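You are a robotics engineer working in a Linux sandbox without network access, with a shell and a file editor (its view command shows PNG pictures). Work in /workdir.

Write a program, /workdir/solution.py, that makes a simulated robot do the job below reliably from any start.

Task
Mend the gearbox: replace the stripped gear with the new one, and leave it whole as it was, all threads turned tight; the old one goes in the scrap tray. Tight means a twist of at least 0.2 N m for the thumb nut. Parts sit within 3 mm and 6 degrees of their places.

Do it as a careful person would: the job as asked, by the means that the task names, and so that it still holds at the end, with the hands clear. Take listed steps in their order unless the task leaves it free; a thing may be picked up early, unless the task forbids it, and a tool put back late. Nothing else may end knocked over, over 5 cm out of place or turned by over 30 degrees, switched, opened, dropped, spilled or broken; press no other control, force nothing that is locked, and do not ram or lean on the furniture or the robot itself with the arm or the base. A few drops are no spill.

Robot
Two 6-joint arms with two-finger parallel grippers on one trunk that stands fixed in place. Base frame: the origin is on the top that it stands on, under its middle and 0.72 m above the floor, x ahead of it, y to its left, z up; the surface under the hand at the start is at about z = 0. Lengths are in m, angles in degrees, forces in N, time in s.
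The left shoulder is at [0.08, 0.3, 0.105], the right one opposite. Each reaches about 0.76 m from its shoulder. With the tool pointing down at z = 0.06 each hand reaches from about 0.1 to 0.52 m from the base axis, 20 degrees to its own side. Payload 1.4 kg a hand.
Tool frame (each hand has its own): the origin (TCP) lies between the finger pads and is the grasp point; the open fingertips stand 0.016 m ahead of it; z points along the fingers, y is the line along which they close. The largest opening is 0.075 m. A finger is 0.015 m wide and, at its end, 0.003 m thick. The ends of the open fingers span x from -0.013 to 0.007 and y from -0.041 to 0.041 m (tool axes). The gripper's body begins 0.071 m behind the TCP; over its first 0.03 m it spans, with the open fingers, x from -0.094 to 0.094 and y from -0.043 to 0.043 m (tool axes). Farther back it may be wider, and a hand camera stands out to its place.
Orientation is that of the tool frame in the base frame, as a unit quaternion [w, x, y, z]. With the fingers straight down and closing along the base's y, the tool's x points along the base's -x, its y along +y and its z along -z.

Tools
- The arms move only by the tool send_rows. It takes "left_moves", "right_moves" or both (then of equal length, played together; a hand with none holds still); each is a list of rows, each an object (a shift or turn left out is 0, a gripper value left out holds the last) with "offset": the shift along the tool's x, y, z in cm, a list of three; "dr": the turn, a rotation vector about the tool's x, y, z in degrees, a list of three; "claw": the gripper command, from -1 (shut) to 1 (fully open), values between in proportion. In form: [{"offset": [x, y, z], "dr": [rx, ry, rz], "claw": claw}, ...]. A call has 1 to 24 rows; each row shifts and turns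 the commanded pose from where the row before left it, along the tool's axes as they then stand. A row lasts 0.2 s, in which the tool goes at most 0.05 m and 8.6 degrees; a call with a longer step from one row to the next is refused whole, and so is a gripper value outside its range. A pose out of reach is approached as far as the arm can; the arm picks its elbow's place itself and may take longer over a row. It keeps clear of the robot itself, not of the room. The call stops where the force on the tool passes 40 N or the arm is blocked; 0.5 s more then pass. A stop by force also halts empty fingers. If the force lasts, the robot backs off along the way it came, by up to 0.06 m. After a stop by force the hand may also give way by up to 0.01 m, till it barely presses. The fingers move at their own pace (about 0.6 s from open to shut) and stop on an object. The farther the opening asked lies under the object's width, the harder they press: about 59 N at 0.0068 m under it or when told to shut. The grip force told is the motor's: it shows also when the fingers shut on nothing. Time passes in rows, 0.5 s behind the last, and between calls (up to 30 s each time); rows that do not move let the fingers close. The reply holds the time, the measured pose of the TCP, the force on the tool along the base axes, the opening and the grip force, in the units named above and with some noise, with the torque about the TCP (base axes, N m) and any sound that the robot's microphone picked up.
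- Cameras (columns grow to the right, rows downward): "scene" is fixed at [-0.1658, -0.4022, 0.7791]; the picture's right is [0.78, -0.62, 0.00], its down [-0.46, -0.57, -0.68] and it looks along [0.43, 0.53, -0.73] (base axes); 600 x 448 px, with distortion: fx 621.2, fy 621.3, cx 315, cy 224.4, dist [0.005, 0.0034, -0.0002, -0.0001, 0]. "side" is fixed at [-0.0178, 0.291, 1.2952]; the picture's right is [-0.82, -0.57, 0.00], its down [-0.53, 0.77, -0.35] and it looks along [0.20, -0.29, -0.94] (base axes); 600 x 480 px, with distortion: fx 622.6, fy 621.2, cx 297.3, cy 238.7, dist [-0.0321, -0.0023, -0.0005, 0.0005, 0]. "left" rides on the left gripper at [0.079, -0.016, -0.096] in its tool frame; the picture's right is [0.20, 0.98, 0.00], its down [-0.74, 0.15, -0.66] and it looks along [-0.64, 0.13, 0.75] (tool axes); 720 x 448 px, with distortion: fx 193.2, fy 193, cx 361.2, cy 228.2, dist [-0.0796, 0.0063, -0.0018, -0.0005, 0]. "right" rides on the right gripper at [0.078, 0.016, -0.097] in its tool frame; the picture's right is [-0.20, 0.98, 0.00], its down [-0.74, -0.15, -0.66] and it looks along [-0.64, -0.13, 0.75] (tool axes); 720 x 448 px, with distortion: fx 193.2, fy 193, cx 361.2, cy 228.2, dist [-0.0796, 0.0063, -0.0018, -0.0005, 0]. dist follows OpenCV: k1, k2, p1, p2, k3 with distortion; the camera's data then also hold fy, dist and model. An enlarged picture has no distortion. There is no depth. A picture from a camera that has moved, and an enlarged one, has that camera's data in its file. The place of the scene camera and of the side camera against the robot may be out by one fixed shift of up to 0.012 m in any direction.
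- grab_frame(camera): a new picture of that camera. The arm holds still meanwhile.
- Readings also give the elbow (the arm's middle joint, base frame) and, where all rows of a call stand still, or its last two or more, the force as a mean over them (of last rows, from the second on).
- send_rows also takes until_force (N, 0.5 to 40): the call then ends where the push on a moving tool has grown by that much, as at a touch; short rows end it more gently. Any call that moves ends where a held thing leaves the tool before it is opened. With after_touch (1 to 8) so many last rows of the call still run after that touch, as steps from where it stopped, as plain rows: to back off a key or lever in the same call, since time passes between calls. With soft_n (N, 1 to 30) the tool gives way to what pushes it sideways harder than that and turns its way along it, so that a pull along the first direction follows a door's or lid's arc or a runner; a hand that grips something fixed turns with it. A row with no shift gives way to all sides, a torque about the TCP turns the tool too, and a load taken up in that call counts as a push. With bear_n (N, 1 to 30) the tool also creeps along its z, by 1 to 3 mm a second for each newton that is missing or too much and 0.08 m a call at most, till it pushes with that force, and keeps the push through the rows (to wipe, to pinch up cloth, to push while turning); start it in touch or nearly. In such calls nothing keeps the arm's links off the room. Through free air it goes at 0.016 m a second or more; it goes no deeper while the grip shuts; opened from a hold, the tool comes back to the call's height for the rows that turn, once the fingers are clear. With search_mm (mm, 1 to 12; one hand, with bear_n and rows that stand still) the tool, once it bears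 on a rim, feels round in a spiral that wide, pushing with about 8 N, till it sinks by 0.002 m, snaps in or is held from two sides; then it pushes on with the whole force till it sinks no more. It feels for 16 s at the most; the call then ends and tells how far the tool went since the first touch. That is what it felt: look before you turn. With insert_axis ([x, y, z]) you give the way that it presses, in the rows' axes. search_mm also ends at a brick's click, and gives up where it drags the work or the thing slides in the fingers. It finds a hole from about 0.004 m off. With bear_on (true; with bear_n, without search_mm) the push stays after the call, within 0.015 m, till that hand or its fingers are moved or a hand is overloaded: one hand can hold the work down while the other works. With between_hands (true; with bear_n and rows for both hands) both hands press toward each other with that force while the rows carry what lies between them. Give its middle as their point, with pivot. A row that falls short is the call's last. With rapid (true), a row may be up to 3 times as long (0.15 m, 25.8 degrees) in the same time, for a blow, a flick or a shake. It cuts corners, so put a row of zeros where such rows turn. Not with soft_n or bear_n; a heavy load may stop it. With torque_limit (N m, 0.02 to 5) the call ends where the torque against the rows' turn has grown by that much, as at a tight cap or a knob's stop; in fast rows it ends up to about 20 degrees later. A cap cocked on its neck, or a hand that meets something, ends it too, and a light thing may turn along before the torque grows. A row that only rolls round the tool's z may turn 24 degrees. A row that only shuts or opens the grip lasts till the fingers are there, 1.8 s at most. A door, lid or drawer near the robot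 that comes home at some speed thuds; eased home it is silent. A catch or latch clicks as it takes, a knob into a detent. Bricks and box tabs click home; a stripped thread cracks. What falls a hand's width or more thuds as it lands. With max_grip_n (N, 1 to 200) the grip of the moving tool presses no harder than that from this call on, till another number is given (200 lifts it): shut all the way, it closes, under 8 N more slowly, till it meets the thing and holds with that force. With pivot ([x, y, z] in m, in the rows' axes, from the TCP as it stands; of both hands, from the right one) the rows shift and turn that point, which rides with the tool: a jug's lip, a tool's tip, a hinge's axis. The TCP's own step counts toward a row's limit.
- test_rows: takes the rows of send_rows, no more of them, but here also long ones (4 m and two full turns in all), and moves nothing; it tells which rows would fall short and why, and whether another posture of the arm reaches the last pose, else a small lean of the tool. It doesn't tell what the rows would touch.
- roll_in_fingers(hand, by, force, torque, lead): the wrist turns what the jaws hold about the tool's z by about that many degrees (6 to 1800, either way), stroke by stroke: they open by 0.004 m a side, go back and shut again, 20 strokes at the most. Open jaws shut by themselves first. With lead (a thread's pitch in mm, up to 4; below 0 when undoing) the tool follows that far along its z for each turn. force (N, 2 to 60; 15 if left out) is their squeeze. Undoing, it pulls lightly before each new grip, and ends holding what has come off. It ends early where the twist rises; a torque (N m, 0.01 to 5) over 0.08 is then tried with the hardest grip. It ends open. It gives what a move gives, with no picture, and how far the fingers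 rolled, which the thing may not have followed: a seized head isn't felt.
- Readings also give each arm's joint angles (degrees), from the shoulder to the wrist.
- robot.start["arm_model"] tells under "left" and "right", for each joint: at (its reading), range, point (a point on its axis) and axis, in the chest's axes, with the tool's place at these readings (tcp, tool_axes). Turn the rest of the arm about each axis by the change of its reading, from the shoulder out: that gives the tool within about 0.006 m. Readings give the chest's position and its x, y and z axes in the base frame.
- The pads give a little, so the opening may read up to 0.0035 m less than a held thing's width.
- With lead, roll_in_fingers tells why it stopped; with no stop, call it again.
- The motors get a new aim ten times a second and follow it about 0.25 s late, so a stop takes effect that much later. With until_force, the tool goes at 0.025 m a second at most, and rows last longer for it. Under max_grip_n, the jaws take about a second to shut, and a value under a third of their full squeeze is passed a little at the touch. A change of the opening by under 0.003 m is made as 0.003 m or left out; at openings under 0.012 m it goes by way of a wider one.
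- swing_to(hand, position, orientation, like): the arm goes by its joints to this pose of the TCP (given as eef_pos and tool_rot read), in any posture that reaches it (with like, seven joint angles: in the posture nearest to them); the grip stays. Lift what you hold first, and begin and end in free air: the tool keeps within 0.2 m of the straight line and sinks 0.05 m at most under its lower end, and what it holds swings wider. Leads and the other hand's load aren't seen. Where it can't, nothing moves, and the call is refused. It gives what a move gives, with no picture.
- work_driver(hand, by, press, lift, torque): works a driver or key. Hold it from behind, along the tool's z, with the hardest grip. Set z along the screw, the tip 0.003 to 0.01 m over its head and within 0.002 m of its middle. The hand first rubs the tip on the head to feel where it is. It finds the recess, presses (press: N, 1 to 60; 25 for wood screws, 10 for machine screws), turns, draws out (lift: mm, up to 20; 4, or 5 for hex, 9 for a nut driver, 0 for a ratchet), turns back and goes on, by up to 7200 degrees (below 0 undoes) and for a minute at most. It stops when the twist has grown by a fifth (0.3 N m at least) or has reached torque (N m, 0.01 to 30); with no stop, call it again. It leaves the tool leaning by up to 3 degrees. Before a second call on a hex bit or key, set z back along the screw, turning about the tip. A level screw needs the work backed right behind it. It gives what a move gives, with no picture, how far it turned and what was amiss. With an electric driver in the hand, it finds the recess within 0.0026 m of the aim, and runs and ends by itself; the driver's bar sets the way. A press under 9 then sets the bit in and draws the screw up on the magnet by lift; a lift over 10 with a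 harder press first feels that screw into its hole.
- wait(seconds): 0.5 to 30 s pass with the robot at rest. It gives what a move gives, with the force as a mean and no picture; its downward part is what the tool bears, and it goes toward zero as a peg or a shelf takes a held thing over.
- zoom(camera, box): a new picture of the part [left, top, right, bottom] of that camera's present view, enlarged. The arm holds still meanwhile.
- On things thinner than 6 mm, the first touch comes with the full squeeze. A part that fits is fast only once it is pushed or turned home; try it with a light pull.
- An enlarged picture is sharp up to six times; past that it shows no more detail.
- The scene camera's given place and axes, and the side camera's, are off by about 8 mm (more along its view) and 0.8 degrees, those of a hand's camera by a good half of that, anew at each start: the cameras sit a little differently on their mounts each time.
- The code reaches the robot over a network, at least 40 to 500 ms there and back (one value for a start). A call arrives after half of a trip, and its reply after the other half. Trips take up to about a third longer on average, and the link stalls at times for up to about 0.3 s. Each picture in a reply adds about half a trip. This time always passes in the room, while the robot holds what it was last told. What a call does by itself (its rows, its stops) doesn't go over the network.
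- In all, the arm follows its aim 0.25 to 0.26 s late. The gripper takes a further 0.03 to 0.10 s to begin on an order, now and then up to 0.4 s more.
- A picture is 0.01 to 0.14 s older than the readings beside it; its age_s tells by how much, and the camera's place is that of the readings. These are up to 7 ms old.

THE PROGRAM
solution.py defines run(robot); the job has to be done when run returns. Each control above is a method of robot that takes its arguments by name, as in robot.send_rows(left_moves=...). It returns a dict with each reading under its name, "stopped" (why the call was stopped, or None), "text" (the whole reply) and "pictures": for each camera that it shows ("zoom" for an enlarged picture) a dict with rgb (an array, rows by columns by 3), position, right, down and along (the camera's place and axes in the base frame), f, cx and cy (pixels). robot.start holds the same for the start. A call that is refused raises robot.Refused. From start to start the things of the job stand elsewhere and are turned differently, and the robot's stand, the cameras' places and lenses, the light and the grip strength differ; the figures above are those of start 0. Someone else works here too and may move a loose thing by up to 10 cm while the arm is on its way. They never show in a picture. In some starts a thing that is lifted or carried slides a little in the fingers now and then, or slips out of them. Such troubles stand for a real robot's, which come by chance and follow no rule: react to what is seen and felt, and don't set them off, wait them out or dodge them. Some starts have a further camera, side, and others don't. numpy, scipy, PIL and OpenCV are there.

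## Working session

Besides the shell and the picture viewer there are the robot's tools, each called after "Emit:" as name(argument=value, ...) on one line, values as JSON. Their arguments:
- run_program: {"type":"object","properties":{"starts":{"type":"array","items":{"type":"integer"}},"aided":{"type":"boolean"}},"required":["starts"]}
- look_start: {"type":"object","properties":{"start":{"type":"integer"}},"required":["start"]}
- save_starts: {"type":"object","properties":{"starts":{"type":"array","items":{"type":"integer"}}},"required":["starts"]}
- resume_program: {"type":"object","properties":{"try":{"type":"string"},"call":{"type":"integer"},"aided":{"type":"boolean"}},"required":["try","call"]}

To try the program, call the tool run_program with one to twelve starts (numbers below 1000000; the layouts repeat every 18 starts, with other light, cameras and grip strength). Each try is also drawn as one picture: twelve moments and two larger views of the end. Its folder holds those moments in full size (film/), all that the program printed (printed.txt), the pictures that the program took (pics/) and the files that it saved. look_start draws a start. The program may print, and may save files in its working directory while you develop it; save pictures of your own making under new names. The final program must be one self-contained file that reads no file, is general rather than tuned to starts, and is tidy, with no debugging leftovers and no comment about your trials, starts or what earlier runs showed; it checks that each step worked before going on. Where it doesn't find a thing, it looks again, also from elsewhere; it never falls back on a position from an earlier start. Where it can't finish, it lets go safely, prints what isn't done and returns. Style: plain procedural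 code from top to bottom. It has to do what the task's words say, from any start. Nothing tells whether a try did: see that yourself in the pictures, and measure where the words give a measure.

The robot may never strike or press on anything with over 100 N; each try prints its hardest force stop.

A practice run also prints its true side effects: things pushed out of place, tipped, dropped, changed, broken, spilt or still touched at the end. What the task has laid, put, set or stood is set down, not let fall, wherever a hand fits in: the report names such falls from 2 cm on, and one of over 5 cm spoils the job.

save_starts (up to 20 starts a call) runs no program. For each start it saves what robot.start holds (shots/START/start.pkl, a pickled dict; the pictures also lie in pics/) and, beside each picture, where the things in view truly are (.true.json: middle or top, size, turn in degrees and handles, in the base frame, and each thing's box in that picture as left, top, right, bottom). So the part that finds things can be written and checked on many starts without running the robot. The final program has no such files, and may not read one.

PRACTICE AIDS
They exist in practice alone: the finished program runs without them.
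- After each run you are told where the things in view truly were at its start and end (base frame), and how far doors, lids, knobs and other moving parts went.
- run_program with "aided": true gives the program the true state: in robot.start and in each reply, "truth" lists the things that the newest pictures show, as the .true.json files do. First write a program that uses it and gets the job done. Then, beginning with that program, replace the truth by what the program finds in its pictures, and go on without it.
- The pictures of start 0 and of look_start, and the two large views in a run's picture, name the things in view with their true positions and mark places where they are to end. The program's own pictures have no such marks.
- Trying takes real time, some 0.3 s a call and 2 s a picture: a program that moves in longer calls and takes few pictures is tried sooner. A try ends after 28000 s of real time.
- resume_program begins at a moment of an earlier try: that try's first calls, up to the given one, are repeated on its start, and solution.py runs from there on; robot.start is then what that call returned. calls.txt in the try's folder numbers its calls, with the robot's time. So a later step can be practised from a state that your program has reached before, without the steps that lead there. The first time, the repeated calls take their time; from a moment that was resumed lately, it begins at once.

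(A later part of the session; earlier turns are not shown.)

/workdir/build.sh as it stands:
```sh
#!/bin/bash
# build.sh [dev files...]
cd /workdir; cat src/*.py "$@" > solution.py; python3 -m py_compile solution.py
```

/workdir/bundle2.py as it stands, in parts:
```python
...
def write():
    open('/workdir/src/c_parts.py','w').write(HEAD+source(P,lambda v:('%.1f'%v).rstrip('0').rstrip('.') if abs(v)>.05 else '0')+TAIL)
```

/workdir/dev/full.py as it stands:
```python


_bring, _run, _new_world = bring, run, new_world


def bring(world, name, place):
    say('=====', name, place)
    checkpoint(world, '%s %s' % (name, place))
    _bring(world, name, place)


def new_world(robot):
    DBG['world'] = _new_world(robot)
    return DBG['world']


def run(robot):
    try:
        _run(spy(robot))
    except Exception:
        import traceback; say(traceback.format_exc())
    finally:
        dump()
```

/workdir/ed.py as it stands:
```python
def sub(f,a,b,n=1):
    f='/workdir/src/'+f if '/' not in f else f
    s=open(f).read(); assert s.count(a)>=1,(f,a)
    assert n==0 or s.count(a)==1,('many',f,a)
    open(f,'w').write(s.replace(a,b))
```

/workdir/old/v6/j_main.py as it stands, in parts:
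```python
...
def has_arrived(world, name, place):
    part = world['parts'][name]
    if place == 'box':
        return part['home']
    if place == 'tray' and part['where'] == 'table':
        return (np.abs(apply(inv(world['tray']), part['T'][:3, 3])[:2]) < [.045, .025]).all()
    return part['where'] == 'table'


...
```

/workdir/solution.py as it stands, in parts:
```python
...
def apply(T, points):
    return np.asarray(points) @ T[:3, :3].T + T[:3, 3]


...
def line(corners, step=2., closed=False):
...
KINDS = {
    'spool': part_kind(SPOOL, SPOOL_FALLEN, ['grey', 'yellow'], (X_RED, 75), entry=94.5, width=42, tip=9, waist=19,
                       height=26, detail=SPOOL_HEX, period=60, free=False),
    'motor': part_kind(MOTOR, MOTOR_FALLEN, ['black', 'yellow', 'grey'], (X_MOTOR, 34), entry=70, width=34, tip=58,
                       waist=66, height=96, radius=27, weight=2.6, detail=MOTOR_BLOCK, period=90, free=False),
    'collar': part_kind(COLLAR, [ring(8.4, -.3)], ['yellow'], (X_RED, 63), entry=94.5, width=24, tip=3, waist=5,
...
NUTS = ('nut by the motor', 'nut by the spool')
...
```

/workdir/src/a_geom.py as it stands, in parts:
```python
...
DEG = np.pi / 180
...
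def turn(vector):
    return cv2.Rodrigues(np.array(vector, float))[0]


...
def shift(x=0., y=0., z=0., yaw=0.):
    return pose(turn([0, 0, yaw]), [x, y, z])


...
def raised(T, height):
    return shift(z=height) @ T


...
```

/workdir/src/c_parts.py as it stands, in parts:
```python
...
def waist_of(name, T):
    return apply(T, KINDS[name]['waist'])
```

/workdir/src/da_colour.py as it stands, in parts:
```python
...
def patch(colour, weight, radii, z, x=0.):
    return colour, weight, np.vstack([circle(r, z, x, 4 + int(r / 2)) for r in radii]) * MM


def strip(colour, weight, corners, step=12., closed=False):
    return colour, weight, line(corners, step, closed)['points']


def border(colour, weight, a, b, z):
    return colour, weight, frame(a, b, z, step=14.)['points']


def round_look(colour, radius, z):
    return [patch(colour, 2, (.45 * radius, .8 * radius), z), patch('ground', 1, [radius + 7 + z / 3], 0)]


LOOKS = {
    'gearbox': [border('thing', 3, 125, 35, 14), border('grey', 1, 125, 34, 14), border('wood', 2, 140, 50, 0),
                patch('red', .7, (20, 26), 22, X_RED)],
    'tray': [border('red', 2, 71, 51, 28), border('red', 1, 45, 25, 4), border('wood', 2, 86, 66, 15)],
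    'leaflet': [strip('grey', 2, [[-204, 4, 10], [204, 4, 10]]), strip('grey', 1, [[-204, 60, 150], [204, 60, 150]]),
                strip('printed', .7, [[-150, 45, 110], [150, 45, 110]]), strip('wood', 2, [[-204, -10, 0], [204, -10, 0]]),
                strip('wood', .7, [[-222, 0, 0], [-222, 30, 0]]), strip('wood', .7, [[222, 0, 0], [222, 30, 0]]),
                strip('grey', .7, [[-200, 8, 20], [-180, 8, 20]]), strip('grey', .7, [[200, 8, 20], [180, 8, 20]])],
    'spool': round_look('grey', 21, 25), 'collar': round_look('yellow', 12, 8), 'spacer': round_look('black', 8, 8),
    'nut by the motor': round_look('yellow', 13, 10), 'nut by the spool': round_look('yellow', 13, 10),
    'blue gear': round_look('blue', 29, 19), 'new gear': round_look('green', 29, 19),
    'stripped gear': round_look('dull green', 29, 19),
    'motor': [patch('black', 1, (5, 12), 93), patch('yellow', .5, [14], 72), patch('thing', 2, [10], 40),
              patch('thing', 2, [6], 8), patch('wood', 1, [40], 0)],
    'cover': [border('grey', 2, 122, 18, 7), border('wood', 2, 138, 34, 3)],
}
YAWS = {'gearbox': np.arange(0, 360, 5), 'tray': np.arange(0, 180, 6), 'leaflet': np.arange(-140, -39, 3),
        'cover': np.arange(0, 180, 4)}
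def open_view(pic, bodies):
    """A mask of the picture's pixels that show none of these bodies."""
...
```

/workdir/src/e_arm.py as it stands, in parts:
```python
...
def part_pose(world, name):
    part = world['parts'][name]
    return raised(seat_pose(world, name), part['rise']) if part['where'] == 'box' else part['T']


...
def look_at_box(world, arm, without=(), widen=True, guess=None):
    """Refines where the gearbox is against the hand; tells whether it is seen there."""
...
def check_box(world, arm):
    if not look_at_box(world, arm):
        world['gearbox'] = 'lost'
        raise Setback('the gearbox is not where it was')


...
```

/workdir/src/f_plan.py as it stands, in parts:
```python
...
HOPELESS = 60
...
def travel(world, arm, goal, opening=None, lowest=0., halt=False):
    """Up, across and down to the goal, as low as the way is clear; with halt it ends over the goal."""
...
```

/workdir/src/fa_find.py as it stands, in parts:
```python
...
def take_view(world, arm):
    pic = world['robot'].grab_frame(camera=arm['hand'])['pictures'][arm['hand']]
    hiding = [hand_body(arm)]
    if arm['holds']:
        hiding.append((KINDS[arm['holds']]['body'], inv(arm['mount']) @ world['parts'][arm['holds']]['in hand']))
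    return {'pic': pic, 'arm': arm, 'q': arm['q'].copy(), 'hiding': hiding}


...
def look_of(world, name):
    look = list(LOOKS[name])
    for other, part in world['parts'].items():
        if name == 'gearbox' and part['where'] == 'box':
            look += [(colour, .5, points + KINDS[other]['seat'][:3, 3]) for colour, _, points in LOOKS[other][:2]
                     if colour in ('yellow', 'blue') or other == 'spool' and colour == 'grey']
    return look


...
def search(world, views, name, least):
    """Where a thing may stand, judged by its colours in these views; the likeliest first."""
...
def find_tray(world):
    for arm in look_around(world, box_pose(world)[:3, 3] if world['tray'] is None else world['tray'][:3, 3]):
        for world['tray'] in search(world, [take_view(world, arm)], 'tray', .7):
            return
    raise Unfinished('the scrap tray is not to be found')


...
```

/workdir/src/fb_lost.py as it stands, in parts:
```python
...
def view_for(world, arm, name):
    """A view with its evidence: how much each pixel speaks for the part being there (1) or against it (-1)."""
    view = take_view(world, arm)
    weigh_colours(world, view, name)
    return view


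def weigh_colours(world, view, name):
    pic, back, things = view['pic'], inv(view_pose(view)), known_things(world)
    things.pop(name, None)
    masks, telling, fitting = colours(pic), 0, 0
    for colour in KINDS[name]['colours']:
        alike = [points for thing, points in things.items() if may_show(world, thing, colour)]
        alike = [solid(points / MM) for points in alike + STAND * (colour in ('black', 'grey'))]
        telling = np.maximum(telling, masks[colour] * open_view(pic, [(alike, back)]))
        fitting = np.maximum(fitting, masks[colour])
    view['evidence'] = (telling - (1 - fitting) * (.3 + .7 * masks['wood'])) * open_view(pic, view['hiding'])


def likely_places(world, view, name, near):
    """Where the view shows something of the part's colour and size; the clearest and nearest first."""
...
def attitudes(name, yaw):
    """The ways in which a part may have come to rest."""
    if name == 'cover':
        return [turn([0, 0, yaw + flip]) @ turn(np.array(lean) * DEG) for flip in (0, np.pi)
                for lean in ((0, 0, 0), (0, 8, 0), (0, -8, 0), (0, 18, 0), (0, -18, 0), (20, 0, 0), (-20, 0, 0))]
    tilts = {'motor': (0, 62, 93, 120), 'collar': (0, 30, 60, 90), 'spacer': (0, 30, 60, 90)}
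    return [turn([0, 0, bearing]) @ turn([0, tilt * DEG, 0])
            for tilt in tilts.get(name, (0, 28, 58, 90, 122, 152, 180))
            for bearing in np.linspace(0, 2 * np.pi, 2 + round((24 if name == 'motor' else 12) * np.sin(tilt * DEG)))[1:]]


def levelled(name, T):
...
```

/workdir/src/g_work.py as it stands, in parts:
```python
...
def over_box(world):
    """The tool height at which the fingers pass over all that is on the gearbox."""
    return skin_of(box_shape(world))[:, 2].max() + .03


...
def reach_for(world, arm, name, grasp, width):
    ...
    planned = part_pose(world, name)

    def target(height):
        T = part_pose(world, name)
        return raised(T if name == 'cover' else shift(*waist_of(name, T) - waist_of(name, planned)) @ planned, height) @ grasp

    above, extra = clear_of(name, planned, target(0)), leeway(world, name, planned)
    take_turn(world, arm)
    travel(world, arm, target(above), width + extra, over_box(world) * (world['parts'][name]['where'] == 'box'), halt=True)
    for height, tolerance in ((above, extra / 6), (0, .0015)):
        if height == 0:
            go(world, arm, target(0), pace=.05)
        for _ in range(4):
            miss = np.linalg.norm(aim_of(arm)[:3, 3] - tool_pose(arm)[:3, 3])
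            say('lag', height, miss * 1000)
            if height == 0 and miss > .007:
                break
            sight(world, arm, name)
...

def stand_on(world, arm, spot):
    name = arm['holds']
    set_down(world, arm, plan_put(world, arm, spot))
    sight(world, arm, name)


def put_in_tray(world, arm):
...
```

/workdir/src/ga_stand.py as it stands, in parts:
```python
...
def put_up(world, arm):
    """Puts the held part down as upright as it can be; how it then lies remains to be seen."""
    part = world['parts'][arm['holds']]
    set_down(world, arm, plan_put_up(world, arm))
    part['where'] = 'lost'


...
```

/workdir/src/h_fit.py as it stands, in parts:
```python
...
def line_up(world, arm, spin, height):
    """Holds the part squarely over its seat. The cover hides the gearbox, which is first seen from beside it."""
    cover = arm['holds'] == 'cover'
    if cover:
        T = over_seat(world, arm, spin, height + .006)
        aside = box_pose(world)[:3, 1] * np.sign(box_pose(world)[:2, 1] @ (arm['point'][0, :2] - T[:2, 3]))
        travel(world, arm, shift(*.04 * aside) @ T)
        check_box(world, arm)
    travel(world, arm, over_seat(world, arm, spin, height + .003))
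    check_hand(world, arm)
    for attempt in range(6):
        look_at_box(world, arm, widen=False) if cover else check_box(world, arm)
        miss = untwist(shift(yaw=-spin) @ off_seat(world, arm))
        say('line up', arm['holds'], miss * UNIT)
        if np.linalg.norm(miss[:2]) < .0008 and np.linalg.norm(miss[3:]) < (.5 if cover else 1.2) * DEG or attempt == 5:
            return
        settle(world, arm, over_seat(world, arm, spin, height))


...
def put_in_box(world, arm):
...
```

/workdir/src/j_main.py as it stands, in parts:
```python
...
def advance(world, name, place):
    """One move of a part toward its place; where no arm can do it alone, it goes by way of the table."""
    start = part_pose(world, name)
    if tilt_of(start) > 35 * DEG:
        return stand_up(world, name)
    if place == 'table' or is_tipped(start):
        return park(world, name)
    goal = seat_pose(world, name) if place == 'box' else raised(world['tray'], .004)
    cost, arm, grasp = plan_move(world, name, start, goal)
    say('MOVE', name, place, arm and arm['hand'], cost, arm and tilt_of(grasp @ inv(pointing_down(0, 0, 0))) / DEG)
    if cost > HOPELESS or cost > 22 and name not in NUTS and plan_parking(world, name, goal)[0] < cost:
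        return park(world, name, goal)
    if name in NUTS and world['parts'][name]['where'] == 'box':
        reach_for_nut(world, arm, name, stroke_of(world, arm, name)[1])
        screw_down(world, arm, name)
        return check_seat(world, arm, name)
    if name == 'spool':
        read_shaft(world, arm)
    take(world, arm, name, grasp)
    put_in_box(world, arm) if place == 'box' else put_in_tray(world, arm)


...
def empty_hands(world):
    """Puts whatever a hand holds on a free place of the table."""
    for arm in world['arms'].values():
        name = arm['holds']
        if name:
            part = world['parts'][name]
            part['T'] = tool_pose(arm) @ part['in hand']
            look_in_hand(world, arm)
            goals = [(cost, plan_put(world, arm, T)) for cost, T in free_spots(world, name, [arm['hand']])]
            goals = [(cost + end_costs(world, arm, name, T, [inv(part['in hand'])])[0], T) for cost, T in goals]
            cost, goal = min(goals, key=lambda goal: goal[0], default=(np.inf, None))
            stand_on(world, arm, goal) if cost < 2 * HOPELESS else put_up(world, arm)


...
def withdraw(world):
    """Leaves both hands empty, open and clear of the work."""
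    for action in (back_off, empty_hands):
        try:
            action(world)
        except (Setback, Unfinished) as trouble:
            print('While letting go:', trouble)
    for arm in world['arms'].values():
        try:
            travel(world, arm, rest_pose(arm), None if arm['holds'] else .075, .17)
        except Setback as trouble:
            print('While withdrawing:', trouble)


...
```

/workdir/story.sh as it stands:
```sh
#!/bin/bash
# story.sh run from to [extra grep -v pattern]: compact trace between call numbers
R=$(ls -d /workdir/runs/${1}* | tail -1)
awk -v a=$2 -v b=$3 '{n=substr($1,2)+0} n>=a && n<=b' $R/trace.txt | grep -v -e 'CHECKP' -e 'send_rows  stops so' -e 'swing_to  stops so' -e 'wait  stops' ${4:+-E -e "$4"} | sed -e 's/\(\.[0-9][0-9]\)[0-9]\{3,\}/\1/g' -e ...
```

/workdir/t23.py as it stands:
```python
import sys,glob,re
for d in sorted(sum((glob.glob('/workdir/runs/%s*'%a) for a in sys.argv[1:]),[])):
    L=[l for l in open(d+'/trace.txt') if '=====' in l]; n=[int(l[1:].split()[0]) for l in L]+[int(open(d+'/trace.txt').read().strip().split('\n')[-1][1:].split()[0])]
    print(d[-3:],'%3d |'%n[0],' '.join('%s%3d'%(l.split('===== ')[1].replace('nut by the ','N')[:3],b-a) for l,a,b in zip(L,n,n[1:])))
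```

View /workdir/v/m.png

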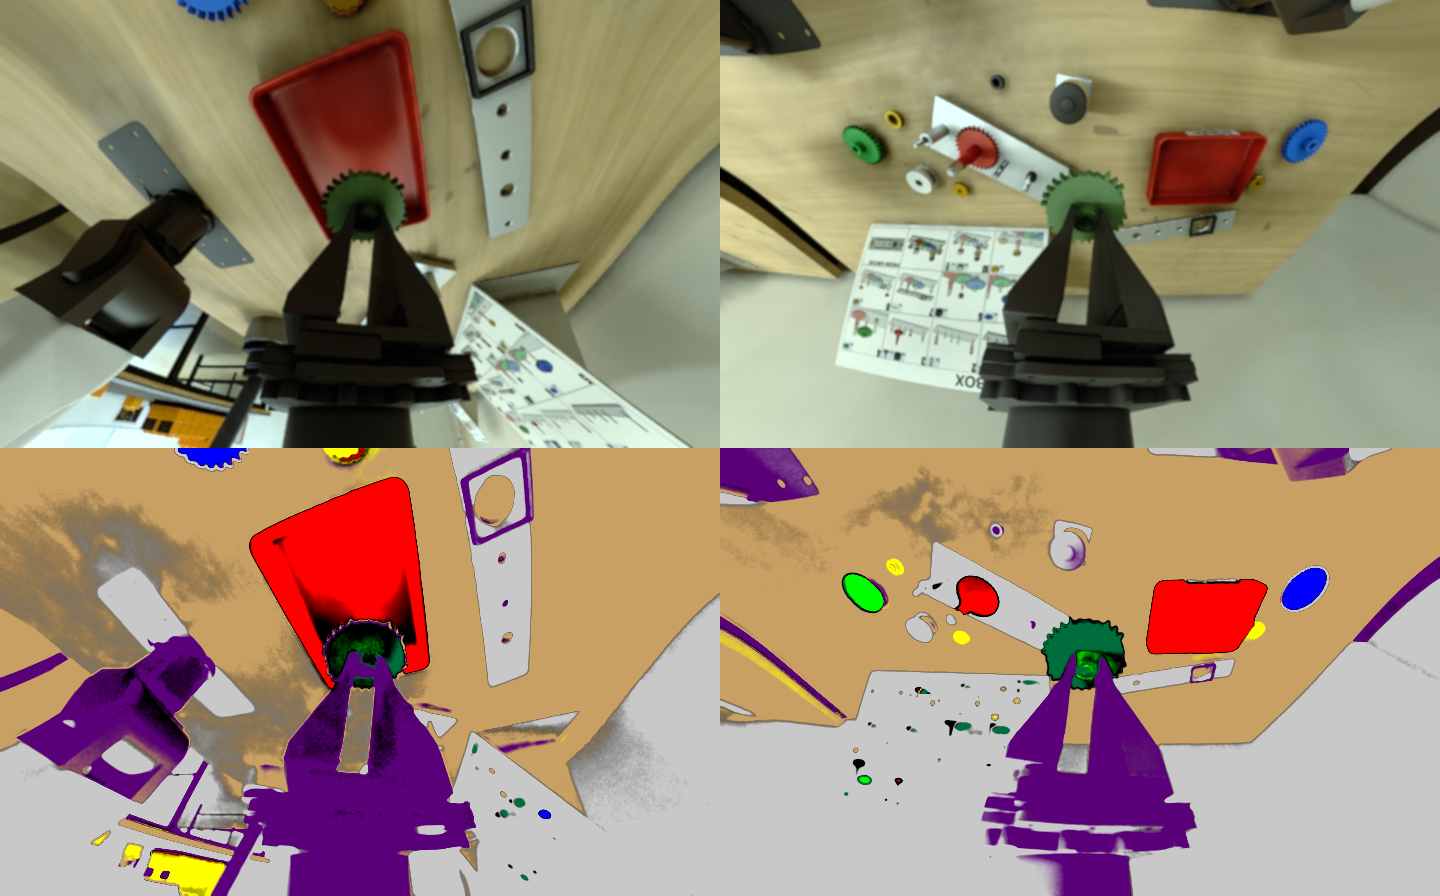

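```bash
cd /workdir; python3 - <<'E'
from ed import sub
sub('fa_find.py', "'tray', .7):\n            return", "'tray', .6):\n            return")
sub('da_colour.py', """def round_look(colour, radius, z):
    return [patch(colour, 2, (.45 * radius, .8 * radius), z), patch('ground', 1, [radius + 7 + z / 3], 0)]


""", "")
s=open('src/da_colour.py').read()
a=s.index("    'leaflet': [strip("); b=s.index("YAWS =")
s=s[:a]+"""    'leaflet': [strip('grey', 2, [[-204, 4, 10], [204, 4, 10]]), strip('grey', 1, [[-204, 60, 150], [204, 60, 150]]),
                strip('printed', .7, [[-150, 45, 110], [150, 45, 110]]),
                strip('wood', 2, [[-204, -10, 0], [204, -10, 0]]),
                strip('wood', .7, [[-222, 0, 0], [-222, 30, 0]]), strip('wood', .7, [[222, 0, 0], [222, 30, 0]]),
                strip('grey', .7, [[-200, 8, 20], [-180, 8, 20]]), strip('grey', .7, [[200, 8, 20], [180, 8, 20]])],
    'new gear': [patch('green', 2, (13, 23), 19), patch('ground', 1, [42], 0)],
    'cover': [border('grey', 2, 122, 18, 7), border('wood', 2, 138, 34, 3)],
}
# What the parts that are on the gearbox add to its look.
MARKS = {'spool': patch('grey', .5, (9.5, 17), 25), 'motor': patch('yellow', .5, [14], 72),
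         'collar': patch('yellow', .5, (5.5, 9.5), 8), 'blue gear': patch('blue', .5, (13, 23), 19),
         **{name: patch('yellow', .5, (6, 10.5), 10) for name in NUTS}}
"""+s[b:]
open('src/da_colour.py','w').write(s)
sub('da_colour.py', """def strip(colour, weight, corners, step=12., closed=False):
    return colour, weight, line(corners, step, closed)['points']""", """def strip(colour, weight, corners):
    return colour, weight, line(corners, 12.)['points']""")
sub('fa_find.py', """    look = list(LOOKS[name])
    for other, part in world['parts'].items():
        if name == 'gearbox' and part['where'] == 'box':
            look += [(colour, .5, points + KINDS[other]['seat'][:3, 3]) for colour, _, points in LOOKS[other][:2]
                     if colour in ('yellow', 'blue') or other == 'spool' and colour == 'grey']
    return look
""", """    return LOOKS[name] + [(colour, weight, apply(KINDS[part]['seat'], points))
                          for part, (colour, weight, points) in MARKS.items()
                          if name == 'gearbox' and world['parts'][part]['where'] == 'box']
""")
sub('fb_lost.py', """    view = take_view(world, arm)
    weigh_colours(world, view, name)
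    return view


def weigh_colours(world, view, name):
    pic, back""", """    view = take_view(world, arm)
    pic, back""")
sub('fb_lost.py', "* open_view(pic, view['hiding'])\n\n", "* open_view(pic, view['hiding'])\n    return view\n\n")
E
cat > final.py <<'E'
import glob,re,ast,sys
s=''.join(open(f).read() for f in sorted(glob.glob('/workdir/src/*.py')))
s=''.join(l for l in s.splitlines(True) if not re.match(r'\s*(say|note_examined)\(',l))
open(sys.argv[1] if len(sys.argv)>1 else '/workdir/solution.py','w').write(s)
tree=ast.parse(s)
for i,l in enumerate(s.split('\n'),1):
    if len(l)>120: print('long',i,len(l),l.strip()[:70])
loads={n.id for n in ast.walk(tree) if isinstance(n,ast.Name) and isinstance(n.ctx,ast.Load)}
defs=set()
for n in tree.body:
    if isinstance(n,(ast.FunctionDef,ast.ClassDef)): defs.add(n.name)
    elif isinstance(n,(ast.Import,ast.ImportFrom)): defs|={a.asname or a.name for a in n.names}
    else: defs|={m.id for m in ast.walk(n) if isinstance(m,ast.Name) and isinstance(m.ctx,ast.Store)}
print('unused globals',defs-loads-{'run'})
import builtins
for f in tree.body:
    if isinstance(f,ast.FunctionDef):
        st={m.id for m in ast.walk(f) if isinstance(m,ast.Name) and isinstance(m.ctx,ast.Store)}|{a.arg for m in ast.walk(f) if isinstance(m,ast.arguments) for a in m.args+[x for x in (m.vararg,m.kwarg) if x]}
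        st|={m.name for m in ast.walk(f) if isinstance(m,(ast.FunctionDef,ast.ExceptHandler)) and m is not f and m.name}
        ld={m.id for m in ast.walk(f) if isinstance(m,ast.Name) and isinstance(m.ctx,ast.Load)}
        if st-ld-{'_'}: print('unused in',f.name,st-ld-{'_'})
        if ld-st-defs-set(dir(builtins)): print('undefined in',f.name,ld-st-defs-set(dir(builtins)))
        if st&defs: print('shadows in',f.name,st&defs)
print(len(s.split('\n')),'lines')
E
python3 final.py /tmp/final.py
```

```text
long 1601 122 for bearing in np.linspace(0, 2 * np.pi, 2 + round((24 if name == 'mot
long 1770 126 return raised(T if name == 'cover' else shift(*waist_of(name, T) - wai
long 1774 123 travel(world, arm, target(above), width + extra, over_box(world) * (wo
unused globals set()
shadows in shift {'z', 'x', 'y'}
shadows in pointing_down {'z', 'x', 'y'}
shadows in circle {'z', 'r', 'x'}
shadows in ring {'z', 'r', 'x'}
shadows in frame {'z', 'x'}
shadows in flank {'r', 'x'}
shadows in drum {'z', 'r', 'x'}
shadows in rim {'z', 'r'}
shadows in slab {'z', 'x'}
shadows in on_finger {'z', 'x', 'y'}
shadows in finger_shape {'z', 'x', 'y'}
shadows in hand_shape {'z', 'x', 'y'}
shadows in lowest_of_hand {'z', 'x', 'y'}
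shadows in toothed {'z', 'r'}
shadows in part_kind {'tip', 'colours'}
shadows in nut_kind {'x'}
shadows in heights_of {'z', 'name'}
shadows in waist_of {'name'}
shadows in project {'x', 'y', 'r'}
shadows in edges_of {'z', 'r', 'x'}
shadows in slide_to_match {'x', 'y'}
shadows in patch {'z', 'r', 'x'}
shadows in border {'z'}
shadows in on_grid {'z'}
unused in match_look {'score'}
shadows in read_pose {'z', 'x', 'y'}
shadows in new_world {'name'}
shadows in let_drift {'travel'}
shadows in call {'name'}
shadows in drop_from_hand {'name'}
shadows in sync {'z', 'x', 'y'}
undefined in glide {'pace', 'claw'}
undefined in go {'pace', 'claw'}
shadows in zoom_on {'corner'}
shadows in box_shape {'name'}
shadows in seat_pose {'name'}
shadows in part_pose {'name'}
shadows in bodies_at_rest {'name', 'frame'}
shadows in is_screened {'name'}
shadows in look_at_box {'name'}
shadows in part_shape {'name'}
shadows in fit_part {'name'}
shadows in look_in_hand {'z', 'name'}
shadows in look_at_part {'name'}
shadows in look_at_seat {'z', 'name'}
shadows in known_things {'name'}
shadows in obstacles {'name'}
shadows in grasp_pose {'name'}
shadows in on_pin {'name'}
shadows in leeway {'name'}
shadows in end_costs {'name'}
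shadows in over_nut {'name', 'tip'}
shadows in stroke_of {'name'}
shadows in spin_costs {'name'}
shadows in plan_move {'name'}
shadows in plan_put {'name'}
shadows in free_spots {'name'}
shadows in plan_parking {'name'}
shadows in way_clearance {'name'}
shadows in travel {'top'}
shadows in look_of {'name'}
shadows in search {'name'}
shadows in map_table {'name'}
shadows in size_of {'name'}
shadows in view_for {'name'}
shadows in likely_places {'name'}
shadows in outline_of {'name'}
shadows in standing_out {'name'}
shadows in slide_to_colours {'name', 'x', 'y'}
shadows in onto_sight_line {'name'}
shadows in attitudes {'name'}
shadows in levelled {'name'}
shadows in turned_over {'name'}
shadows in fit_any_way {'name'}
shadows in close_look {'name'}
shadows in is_credible {'name'}
shadows in go_close {'name'}
shadows in accept {'name'}
shadows in examine {'name'}
shadows in is_on_its_pin {'name'}
shadows in find_part {'name'}
shadows in lose {'name'}
shadows in sight {'name'}
shadows in clear_of {'name'}
shadows in reach_for {'name'}
shadows in grip {'name'}
shadows in now_held {'name'}
shadows in swing_round {'name'}
shadows in reach_for_nut {'name'}
shadows in regrip_nut {'name'}
shadows in unscrew {'name'}
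shadows in over_seat {'name'}
shadows in off_seat {'name'}
shadows in draw_off {'name'}
shadows in take {'name'}
shadows in set_down {'name'}
shadows in stand_on {'name'}
shadows in plan_pick_up {'name'}
shadows in plan_put_up {'name'}
shadows in stand_up {'name'}
shadows in slide_on {'name'}
shadows in let_go {'name'}
shadows in check_seat {'name'}
shadows in screw_down {'name'}
shadows in put_in_box {'name'}
shadows in has_arrived {'name'}
shadows in park {'name'}
shadows in advance {'name'}
shadows in empty_hands {'name'}
shadows in take_stock {'name'}
shadows in bring {'name'}
shadows in keep_room_for_cover {'name'}
2368 lines
```

```bash
cd /workdir; sed -i "/shadows in/d; s/m.args+\[x/m.args+m.kwonlyargs+[x/" final.py; python3 - <<'E'
from ed import sub
sub('fb_lost.py', """    tilts = {'motor': (0, 62, 93, 120), 'collar': (0, 30, 60, 90), 'spacer': (0, 30, 60, 90)}
    return [turn([0, 0, bearing]) @ turn([0, tilt * DEG, 0])
            for tilt in tilts.get(name, (0, 28, 58, 90, 122, 152, 180))
            for bearing in np.linspace(0, 2 * np.pi, 2 + round((24 if name == 'motor' else 12) * np.sin(tilt * DEG)))[1:]]
""", """    tilts = {'motor': (0, 62, 93, 120), 'collar': (0, 30, 60, 90), 'spacer': (0, 30, 60, 90)}
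    count = 24 if name == 'motor' else 12
    return [turn([0, 0, bearing]) @ turn([0, tilt * DEG, 0])
            for tilt in tilts.get(name, (0, 28, 58, 90, 122, 152, 180))
            for bearing in np.linspace(0, 2 * np.pi, 2 + round(count * np.sin(tilt * DEG)))[1:]]
""")
sub('g_work.py', """        T = part_pose(world, name)
        return raised(T if name == 'cover' else shift(*waist_of(name, T) - waist_of(name, planned)) @ planned, height) @ grasp
""", """        T = part_pose(world, name)
        if name != 'cover':
            T = shift(*waist_of(name, T) - waist_of(name, planned)) @ planned
        return raised(T, height) @ grasp
""")
sub('g_work.py', """    travel(world, arm, target(above), width + extra, over_box(world) * (world['parts'][name]['where'] == 'box'), halt=True)
""", """    lowest = over_box(world) if world['parts'][name]['where'] == 'box' else 0.
    travel(world, arm, target(above), width + extra, lowest, halt=True)
""")
sub('fa_find.py', """        for world['tray'] in search(world, [take_view(world, arm)], 'tray', .6):
            return
""", """        seen = search(world, [take_view(world, arm)], 'tray', .6)
        if seen:
            world['tray'] = seen[0]
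            return
""")
sub('h_fit.py', """        look_at_box(world, arm, widen=False) if cover else check_box(world, arm)
""", """        if cover:
            look_at_box(world, arm, widen=False)
        else:
            check_box(world, arm)
""")
sub('j_main.py', """    put_in_box(world, arm) if place == 'box' else put_in_tray(world, arm)
""", """    if place == 'box':
        put_in_box(world, arm)
    else:
        put_in_tray(world, arm)
""")
sub('j_main.py', """            stand_on(world, arm, goal) if cost < 2 * HOPELESS else put_up(world, arm)
""", """            if cost < 2 * HOPELESS:
                stand_on(world, arm, goal)
            else:
                put_up(world, arm)
""")
sub('g_work.py', """def stand_on(world, arm, spot):
    name = arm['holds']
""", """def stand_on(world, arm, spot):
    \"\"\"Sets the held part down on the spot, and checks that it stands there.\"\"\"
    name = arm['holds']
""")
sub('j_main.py', """        except (Setback, Unfinished) as trouble:
            print('While letting go:', trouble)""", """        except (Setback, Unfinished, world['robot'].Refused) as trouble:
            print('While letting go:', trouble)""")
sub('j_main.py', """        except Setback as trouble:
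            print('While withdrawing:', trouble)""", """        except (Setback, world['robot'].Refused) as trouble:
            print('While withdrawing:', trouble)""")
E
python3 final.py /tmp/final.py; python3 t23.py 049 2>&1 | tail -12; python3 t22.py 049 | cut -c1-200 | tail -20
```

```text
unused globals set()
unused in match_look {'score'}
2384 lines
264  54 | spo 25 mot 26 col 24 Nmo 99 Nsp 98 cov 25 spa 22 blu 25 str 35 new 34 blu 31 spa 28 cov 30 Nmo127 Nsp147 col 28 mot 38 spo 43
265  57 | spo 23 mot 26 col 27 Nmo170 Nsp 97 cov 27 spa 25 blu 25 str 52
266  54 | spo 25 mot 24 col 24 Nmo183 Nsp 95 cov 24 spa 24 blu 25 str 52 new 34 blu 31 spa 28 cov 34 Nmo219 Nsp137 col 33 mot 36 spo 41
267  57 | spo 25 mot 25 col 25 Nmo 93 Nsp 94 cov 31 spa 24 blu 24 str 27 new 33 blu 30 spa 27 cov 33 Nmo169 Nsp135 col 27 mot 40 spo 43
268  57 | spo 25 mot 23 col 23 Nmo 89 Nsp104 cov 27 spa 24 blu 24 str 29 new 33 blu 33 spa 35 cov 55 Nmo127 Nsp128 col 32 mot117 spo 46
269  56 | spo 24 mot 25 col 23 Nmo127 Nsp 98 cov 24 spa 23 blu 25 str 28 new 34 blu 35 spa 31 cov 31 Nmo167 Nsp144 col 30 mot 49 spo 44
270  54 | spo 30 mot 29 col 27 Nmo106 Nsp101 cov 27 spa 23 blu 27 str 32 new 32 blu 34 spa 34 cov 35 Nmo132 Nsp148 col 37 mot 41 spo 46
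271  56 | spo 24 mot 25 col 22 Nmo 92 Nsp100 cov 24 spa 21 blu 24 str 27 new 33 blu 51 spa 30 cov 34 Nmo134 Nsp159 col 27 mot 46 spo 40
264 motor 9 26 38@0 47@3
264 spool 0 0 2 5 15 15@0 28@3 28@5 38@8 38@10 56@13
266 motor 0 -1 0 4 7 19 25@0 23@3 19@5 34@7 46@9
266 spool -2 0 -2 12 13@0 16@3 30@6 33@8 27@11 34@14 41@16
267 motor 3 0 4 13 16@0 19@1 26@4 31@7 31@10 39@12 39@15
267 spool -1 0 1 4 5 18 37@0 27@2 33@5 36@7 47@10
268 motor -1 -5 4 4 13 13@0 24@3 27@6 28@8 46@11 51@13
268 spool 0 0 1 3 7 21 35@0 27@3 32@5 35@7 44@10
269 motor 0 0 1 0 -3 3 10 21 32@0 43@3 34@5
269 spool 1 1 1 1 13 19@0 26@2 27@5 28@7 37@10 52@12
270 motor 1 0 6 3 20 18@0 23@1 23@4 27@5 36@8 48@10
270 spool -3 1 -5 0 0 3 9 34 31@0 38@3 43@5
271 motor -1 2 0 -3 2 10 25 22@0 31@2 40@5 44@8
271 spool 4 0 1 3 4 14 15@0 23@3 32@5 41@8 39@11
```

```bash
cd /workdir; n=$(grep "===== motor box" runs/049_start268/trace.txt | head -1 | sed 's/\[\([0-9]*\).*/\1/'); ./story.sh 049_start268 $n $((n+117)) 'fit |lag|draw|reach' | cut -c1-110 | head -80
```

```text
[868] rise collar 1.39 0.78
[868] ===== motor box
[868] MOVE motor box left 2.14 0.0
[869] travel 17.31 [153.55 477.94 133.41]
[881] travel 8.68 [212.77 131.1 167.35]
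[884] line up motor [ 0.75 -1.74 46.85 -0.67 -1.64 1.08]
[886] line up motor [ 1.18 0.33 41.09 0.09 -0.2 -0.11]
[888] line up motor [-0.77 -0.55 40.9 -0.12 0.12 -0.33]
[890] line up motor [ 0.09 0.18 40.7 0.01 0.03 -0.07]
[891] lower 30.69 [-0.14 0.53 31.15 0.01 0.03 0.04] [ 0.8 -1.6 0.2]
[892] lower 21.15 [-0.37 0.39 22.47 0.03 -0.07 0.05] [ 0.9 -0.9 -1.2]
[893] lower 12.47 [-0.29 0.44 13.95 0.03 -0.06 0.06] [ 0.8 -1.9 -1.1]
[894] lower 3.94 [-0.76 -0.05 5.73 0.04 -0.07 0.06] [ 1.4 -1. 0.5]
[895] lower -3.0 [-0.74 -0.78 5.01 0.12 -0.3 -0.03] [1.6 0.5 7.3]
[896] bear 6.0 [-1.48 -0.25 4.79 0.23 -0. -0.04] [-0.4 2. 1.5]
[897] lower -3.0 [-0.18 -1.06 5.06 0.12 -0.68 0.18] [ 1. -0.8 5.3]
[901] lower 0.29 [ 1.41 -0.26 6.97 0.12 -0.42 -0.24] [ 2.2 -0.6 5.1]
[905] lower 1.69 [ 0.74 -0.31 6.22 0.12 -0.17 0.01] [2.4 0. 4.6]
[909] lower 0.32 [-0.39 0.04 4.96 -0. -0.17 -0.09] [ 1.9 -0.8 5.3]
[910] bear 6.0 [-0.94 0.8 4.72 0.14 0.03 0.15] [-1.8 -0.1 2.5]
[911] lower -3.0 [ 0.42 -0. 5.15 0.2 -0.7 0.14] [ 2.4 -0.6 6. ]
[915] lower 0.11 [ 0.53 0.05 5.72 0.04 -0.25 0.01] [ 3.1 -1.8 4.6]
[916] bear 6.0 [-0.36 0.45 5.33 0.2 -0.02 -3.17] [-1.7 1.1 1. ]
[917] lower -3.0 [ 0.85 -0.11 5.62 0.08 -0.87 0.05] [ 3. -1.2 4.1]
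[921] travel 12.20 [213.98 130.69 167.85]
[924] line up motor [ 0.85 -0.61 45.14 -0.17 -0.36 0.83]
[926] line up motor [ 0.44 0.33 41.63 0.24 -0.17 0.22]
[927] lower 31.62 [ 0.84 -0.09 32.7 0.12 -0.22 0.02] [-0.1 -0.8 -0.4]
[928] lower 22.70 [ 1.01 0.28 24.11 0.12 -0.22 -0.12] [-0.1 -1.1 -0.8]
[929] lower 14.10 [ 0.08 0.27 14.89 0.12 -0.14 -0.08] [ 1.3 -1.4 -1.2]
[930] lower 4.89 [ 0.83 0.21 6.23 0.14 -0.32 -0.11] [-0.7 -0.5 1. ]
[931] lower -3.0 [ 0.82 0.36 5.7 0.07 -0.36 -0.22] [0.1 0. 5.3]
[932] bear 6.0 [ 0.17 0.6 5.76 0.31 -0.15 -0.2 ] [0. 0.4 3.3]
[933] lower -3.0 [ 1.31 -0.36 5.72 0.22 -0.87 -0.12] [ 1.6 -0.7 5.8]
[939] lower 0.90 [ 0.14 -0.65 5.14 0.14 -0.19 -0.17] [ 1.4 -0.3 2.2]
[940] bear 6.0 [-0.71 0.87 4.65 0.32 -0.01 1.57] [-0.3 -0.6 2.9]
[941] lower -3.0 [ 0.82 -0.84 4.87 0.14 -0.87 0.08] [2.3 0.2 4.6]
[945] lower -0.36 [ 1.17 0.16 5.89 0.19 -0.46 -0.15] [ 2.4 -0.6 6.5]
[946] bear 6.0 [ 0.22 1.46 5.65 0.31 -0.21 0.03] [ 0.3 -0.5 2.5]
[947] lower -3.0 [ 1.39 0.74 5.56 0.24 -1.26 0.15] [ 2.5 -1.9 5.4]
[951] lower 0.61 [ 0.41 -0.19 5.79 -0.04 -0.21 0.16] [ 2.1 -0.2 4.5]
[952] bear 6.0 [-0.65 1.03 5.46 0.11 0.08 -2.92] [-0.8 1.4 2.4]
[953] lower -3.0 [ 0.72 -0.23 6.03 -0.02 -0.77 -0.01] [ 2.7 -0.3 5.9]
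[957] travel 12.30 [213.96 130.72 167.81]
[960] line up motor [-0.14 -0.09 44.74 0.12 0.21 -1.89]
[962] line up motor [ 0.1 0.12 41.12 0.02 -0.05 -0. ]
[963] lower 31.11 [-0.05 0.63 31.56 -0. 0.03 0.04] [ 0. -1.5 -1.6]
[964] lower 21.56 [ 0.59 0.88 23.52 0.05 -0.09 0.04] [ 0.8 -2.1 -0.8]
[965] lower 13.51 [ 0.12 1.14 14.72 0.03 -0.05 0.03] [ 1.3 -1.1 -0.3]
[966] lower 4.72 [-0.35 0.43 5.78 0.02 -0.05 0.02] [ 1.1 -1.3 0.4]
[967] lower -3.0 [-0.43 -0.7 4.62 -0.07 -0.35 -0.04] [ 1.9 -1.2 7.4]
[968] bear 6.0 [-1.36 -0.15 4.14 0.01 0.15 0.1 ] [-1.3 -0.3 1.8]
[969] lower -3.0 [ 0.06 -0.94 4.43 -0.01 -0.64 0.18] [3.7 0.9 4.7]
[973] lower -0.34 [-0.38 -0.37 0.1 0.09 0.07 -0.2 ] [ 0.1 -0.2 1.4]
[974] lower -3.0 [-0.25 -0.58 -0.16 0.02 0.02 -0.18] [ 0.8 -1.1 5. ]
[975] bear 6.0 [-1.49 0.88 -0.89 0.22 0.31 1.28] [-0.6 1. 5.9]
[976] bear 10.0 [-1.7 0.51 -1.35 0.31 0.38 1.11] [0.7 0.2 9.7]
[977] bear 14.0 [-2.13 0.94 -1.59 0.31 0.41 1.23] [ 0.7 -0.8 15.1]
[978] send_rows heard: snap
[978] bear 18.0 [-2.43 0.56 -3.01 0.25 0.66 1.03] [-0.6 1.4 16.8]
[979] bear 18.0 [-0.4 -0.09 -0.79 -0. 0.15 1.14] [ 1.4 0. -1.3]
[985] rise motor -0.24 0.71
[985] ===== spool box
[985] MOVE spool box left 3.34 0.0
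```

```bash
cd /workdir; ./build.sh dev/debug.py dev/full.py
```

```text
(no output)
```

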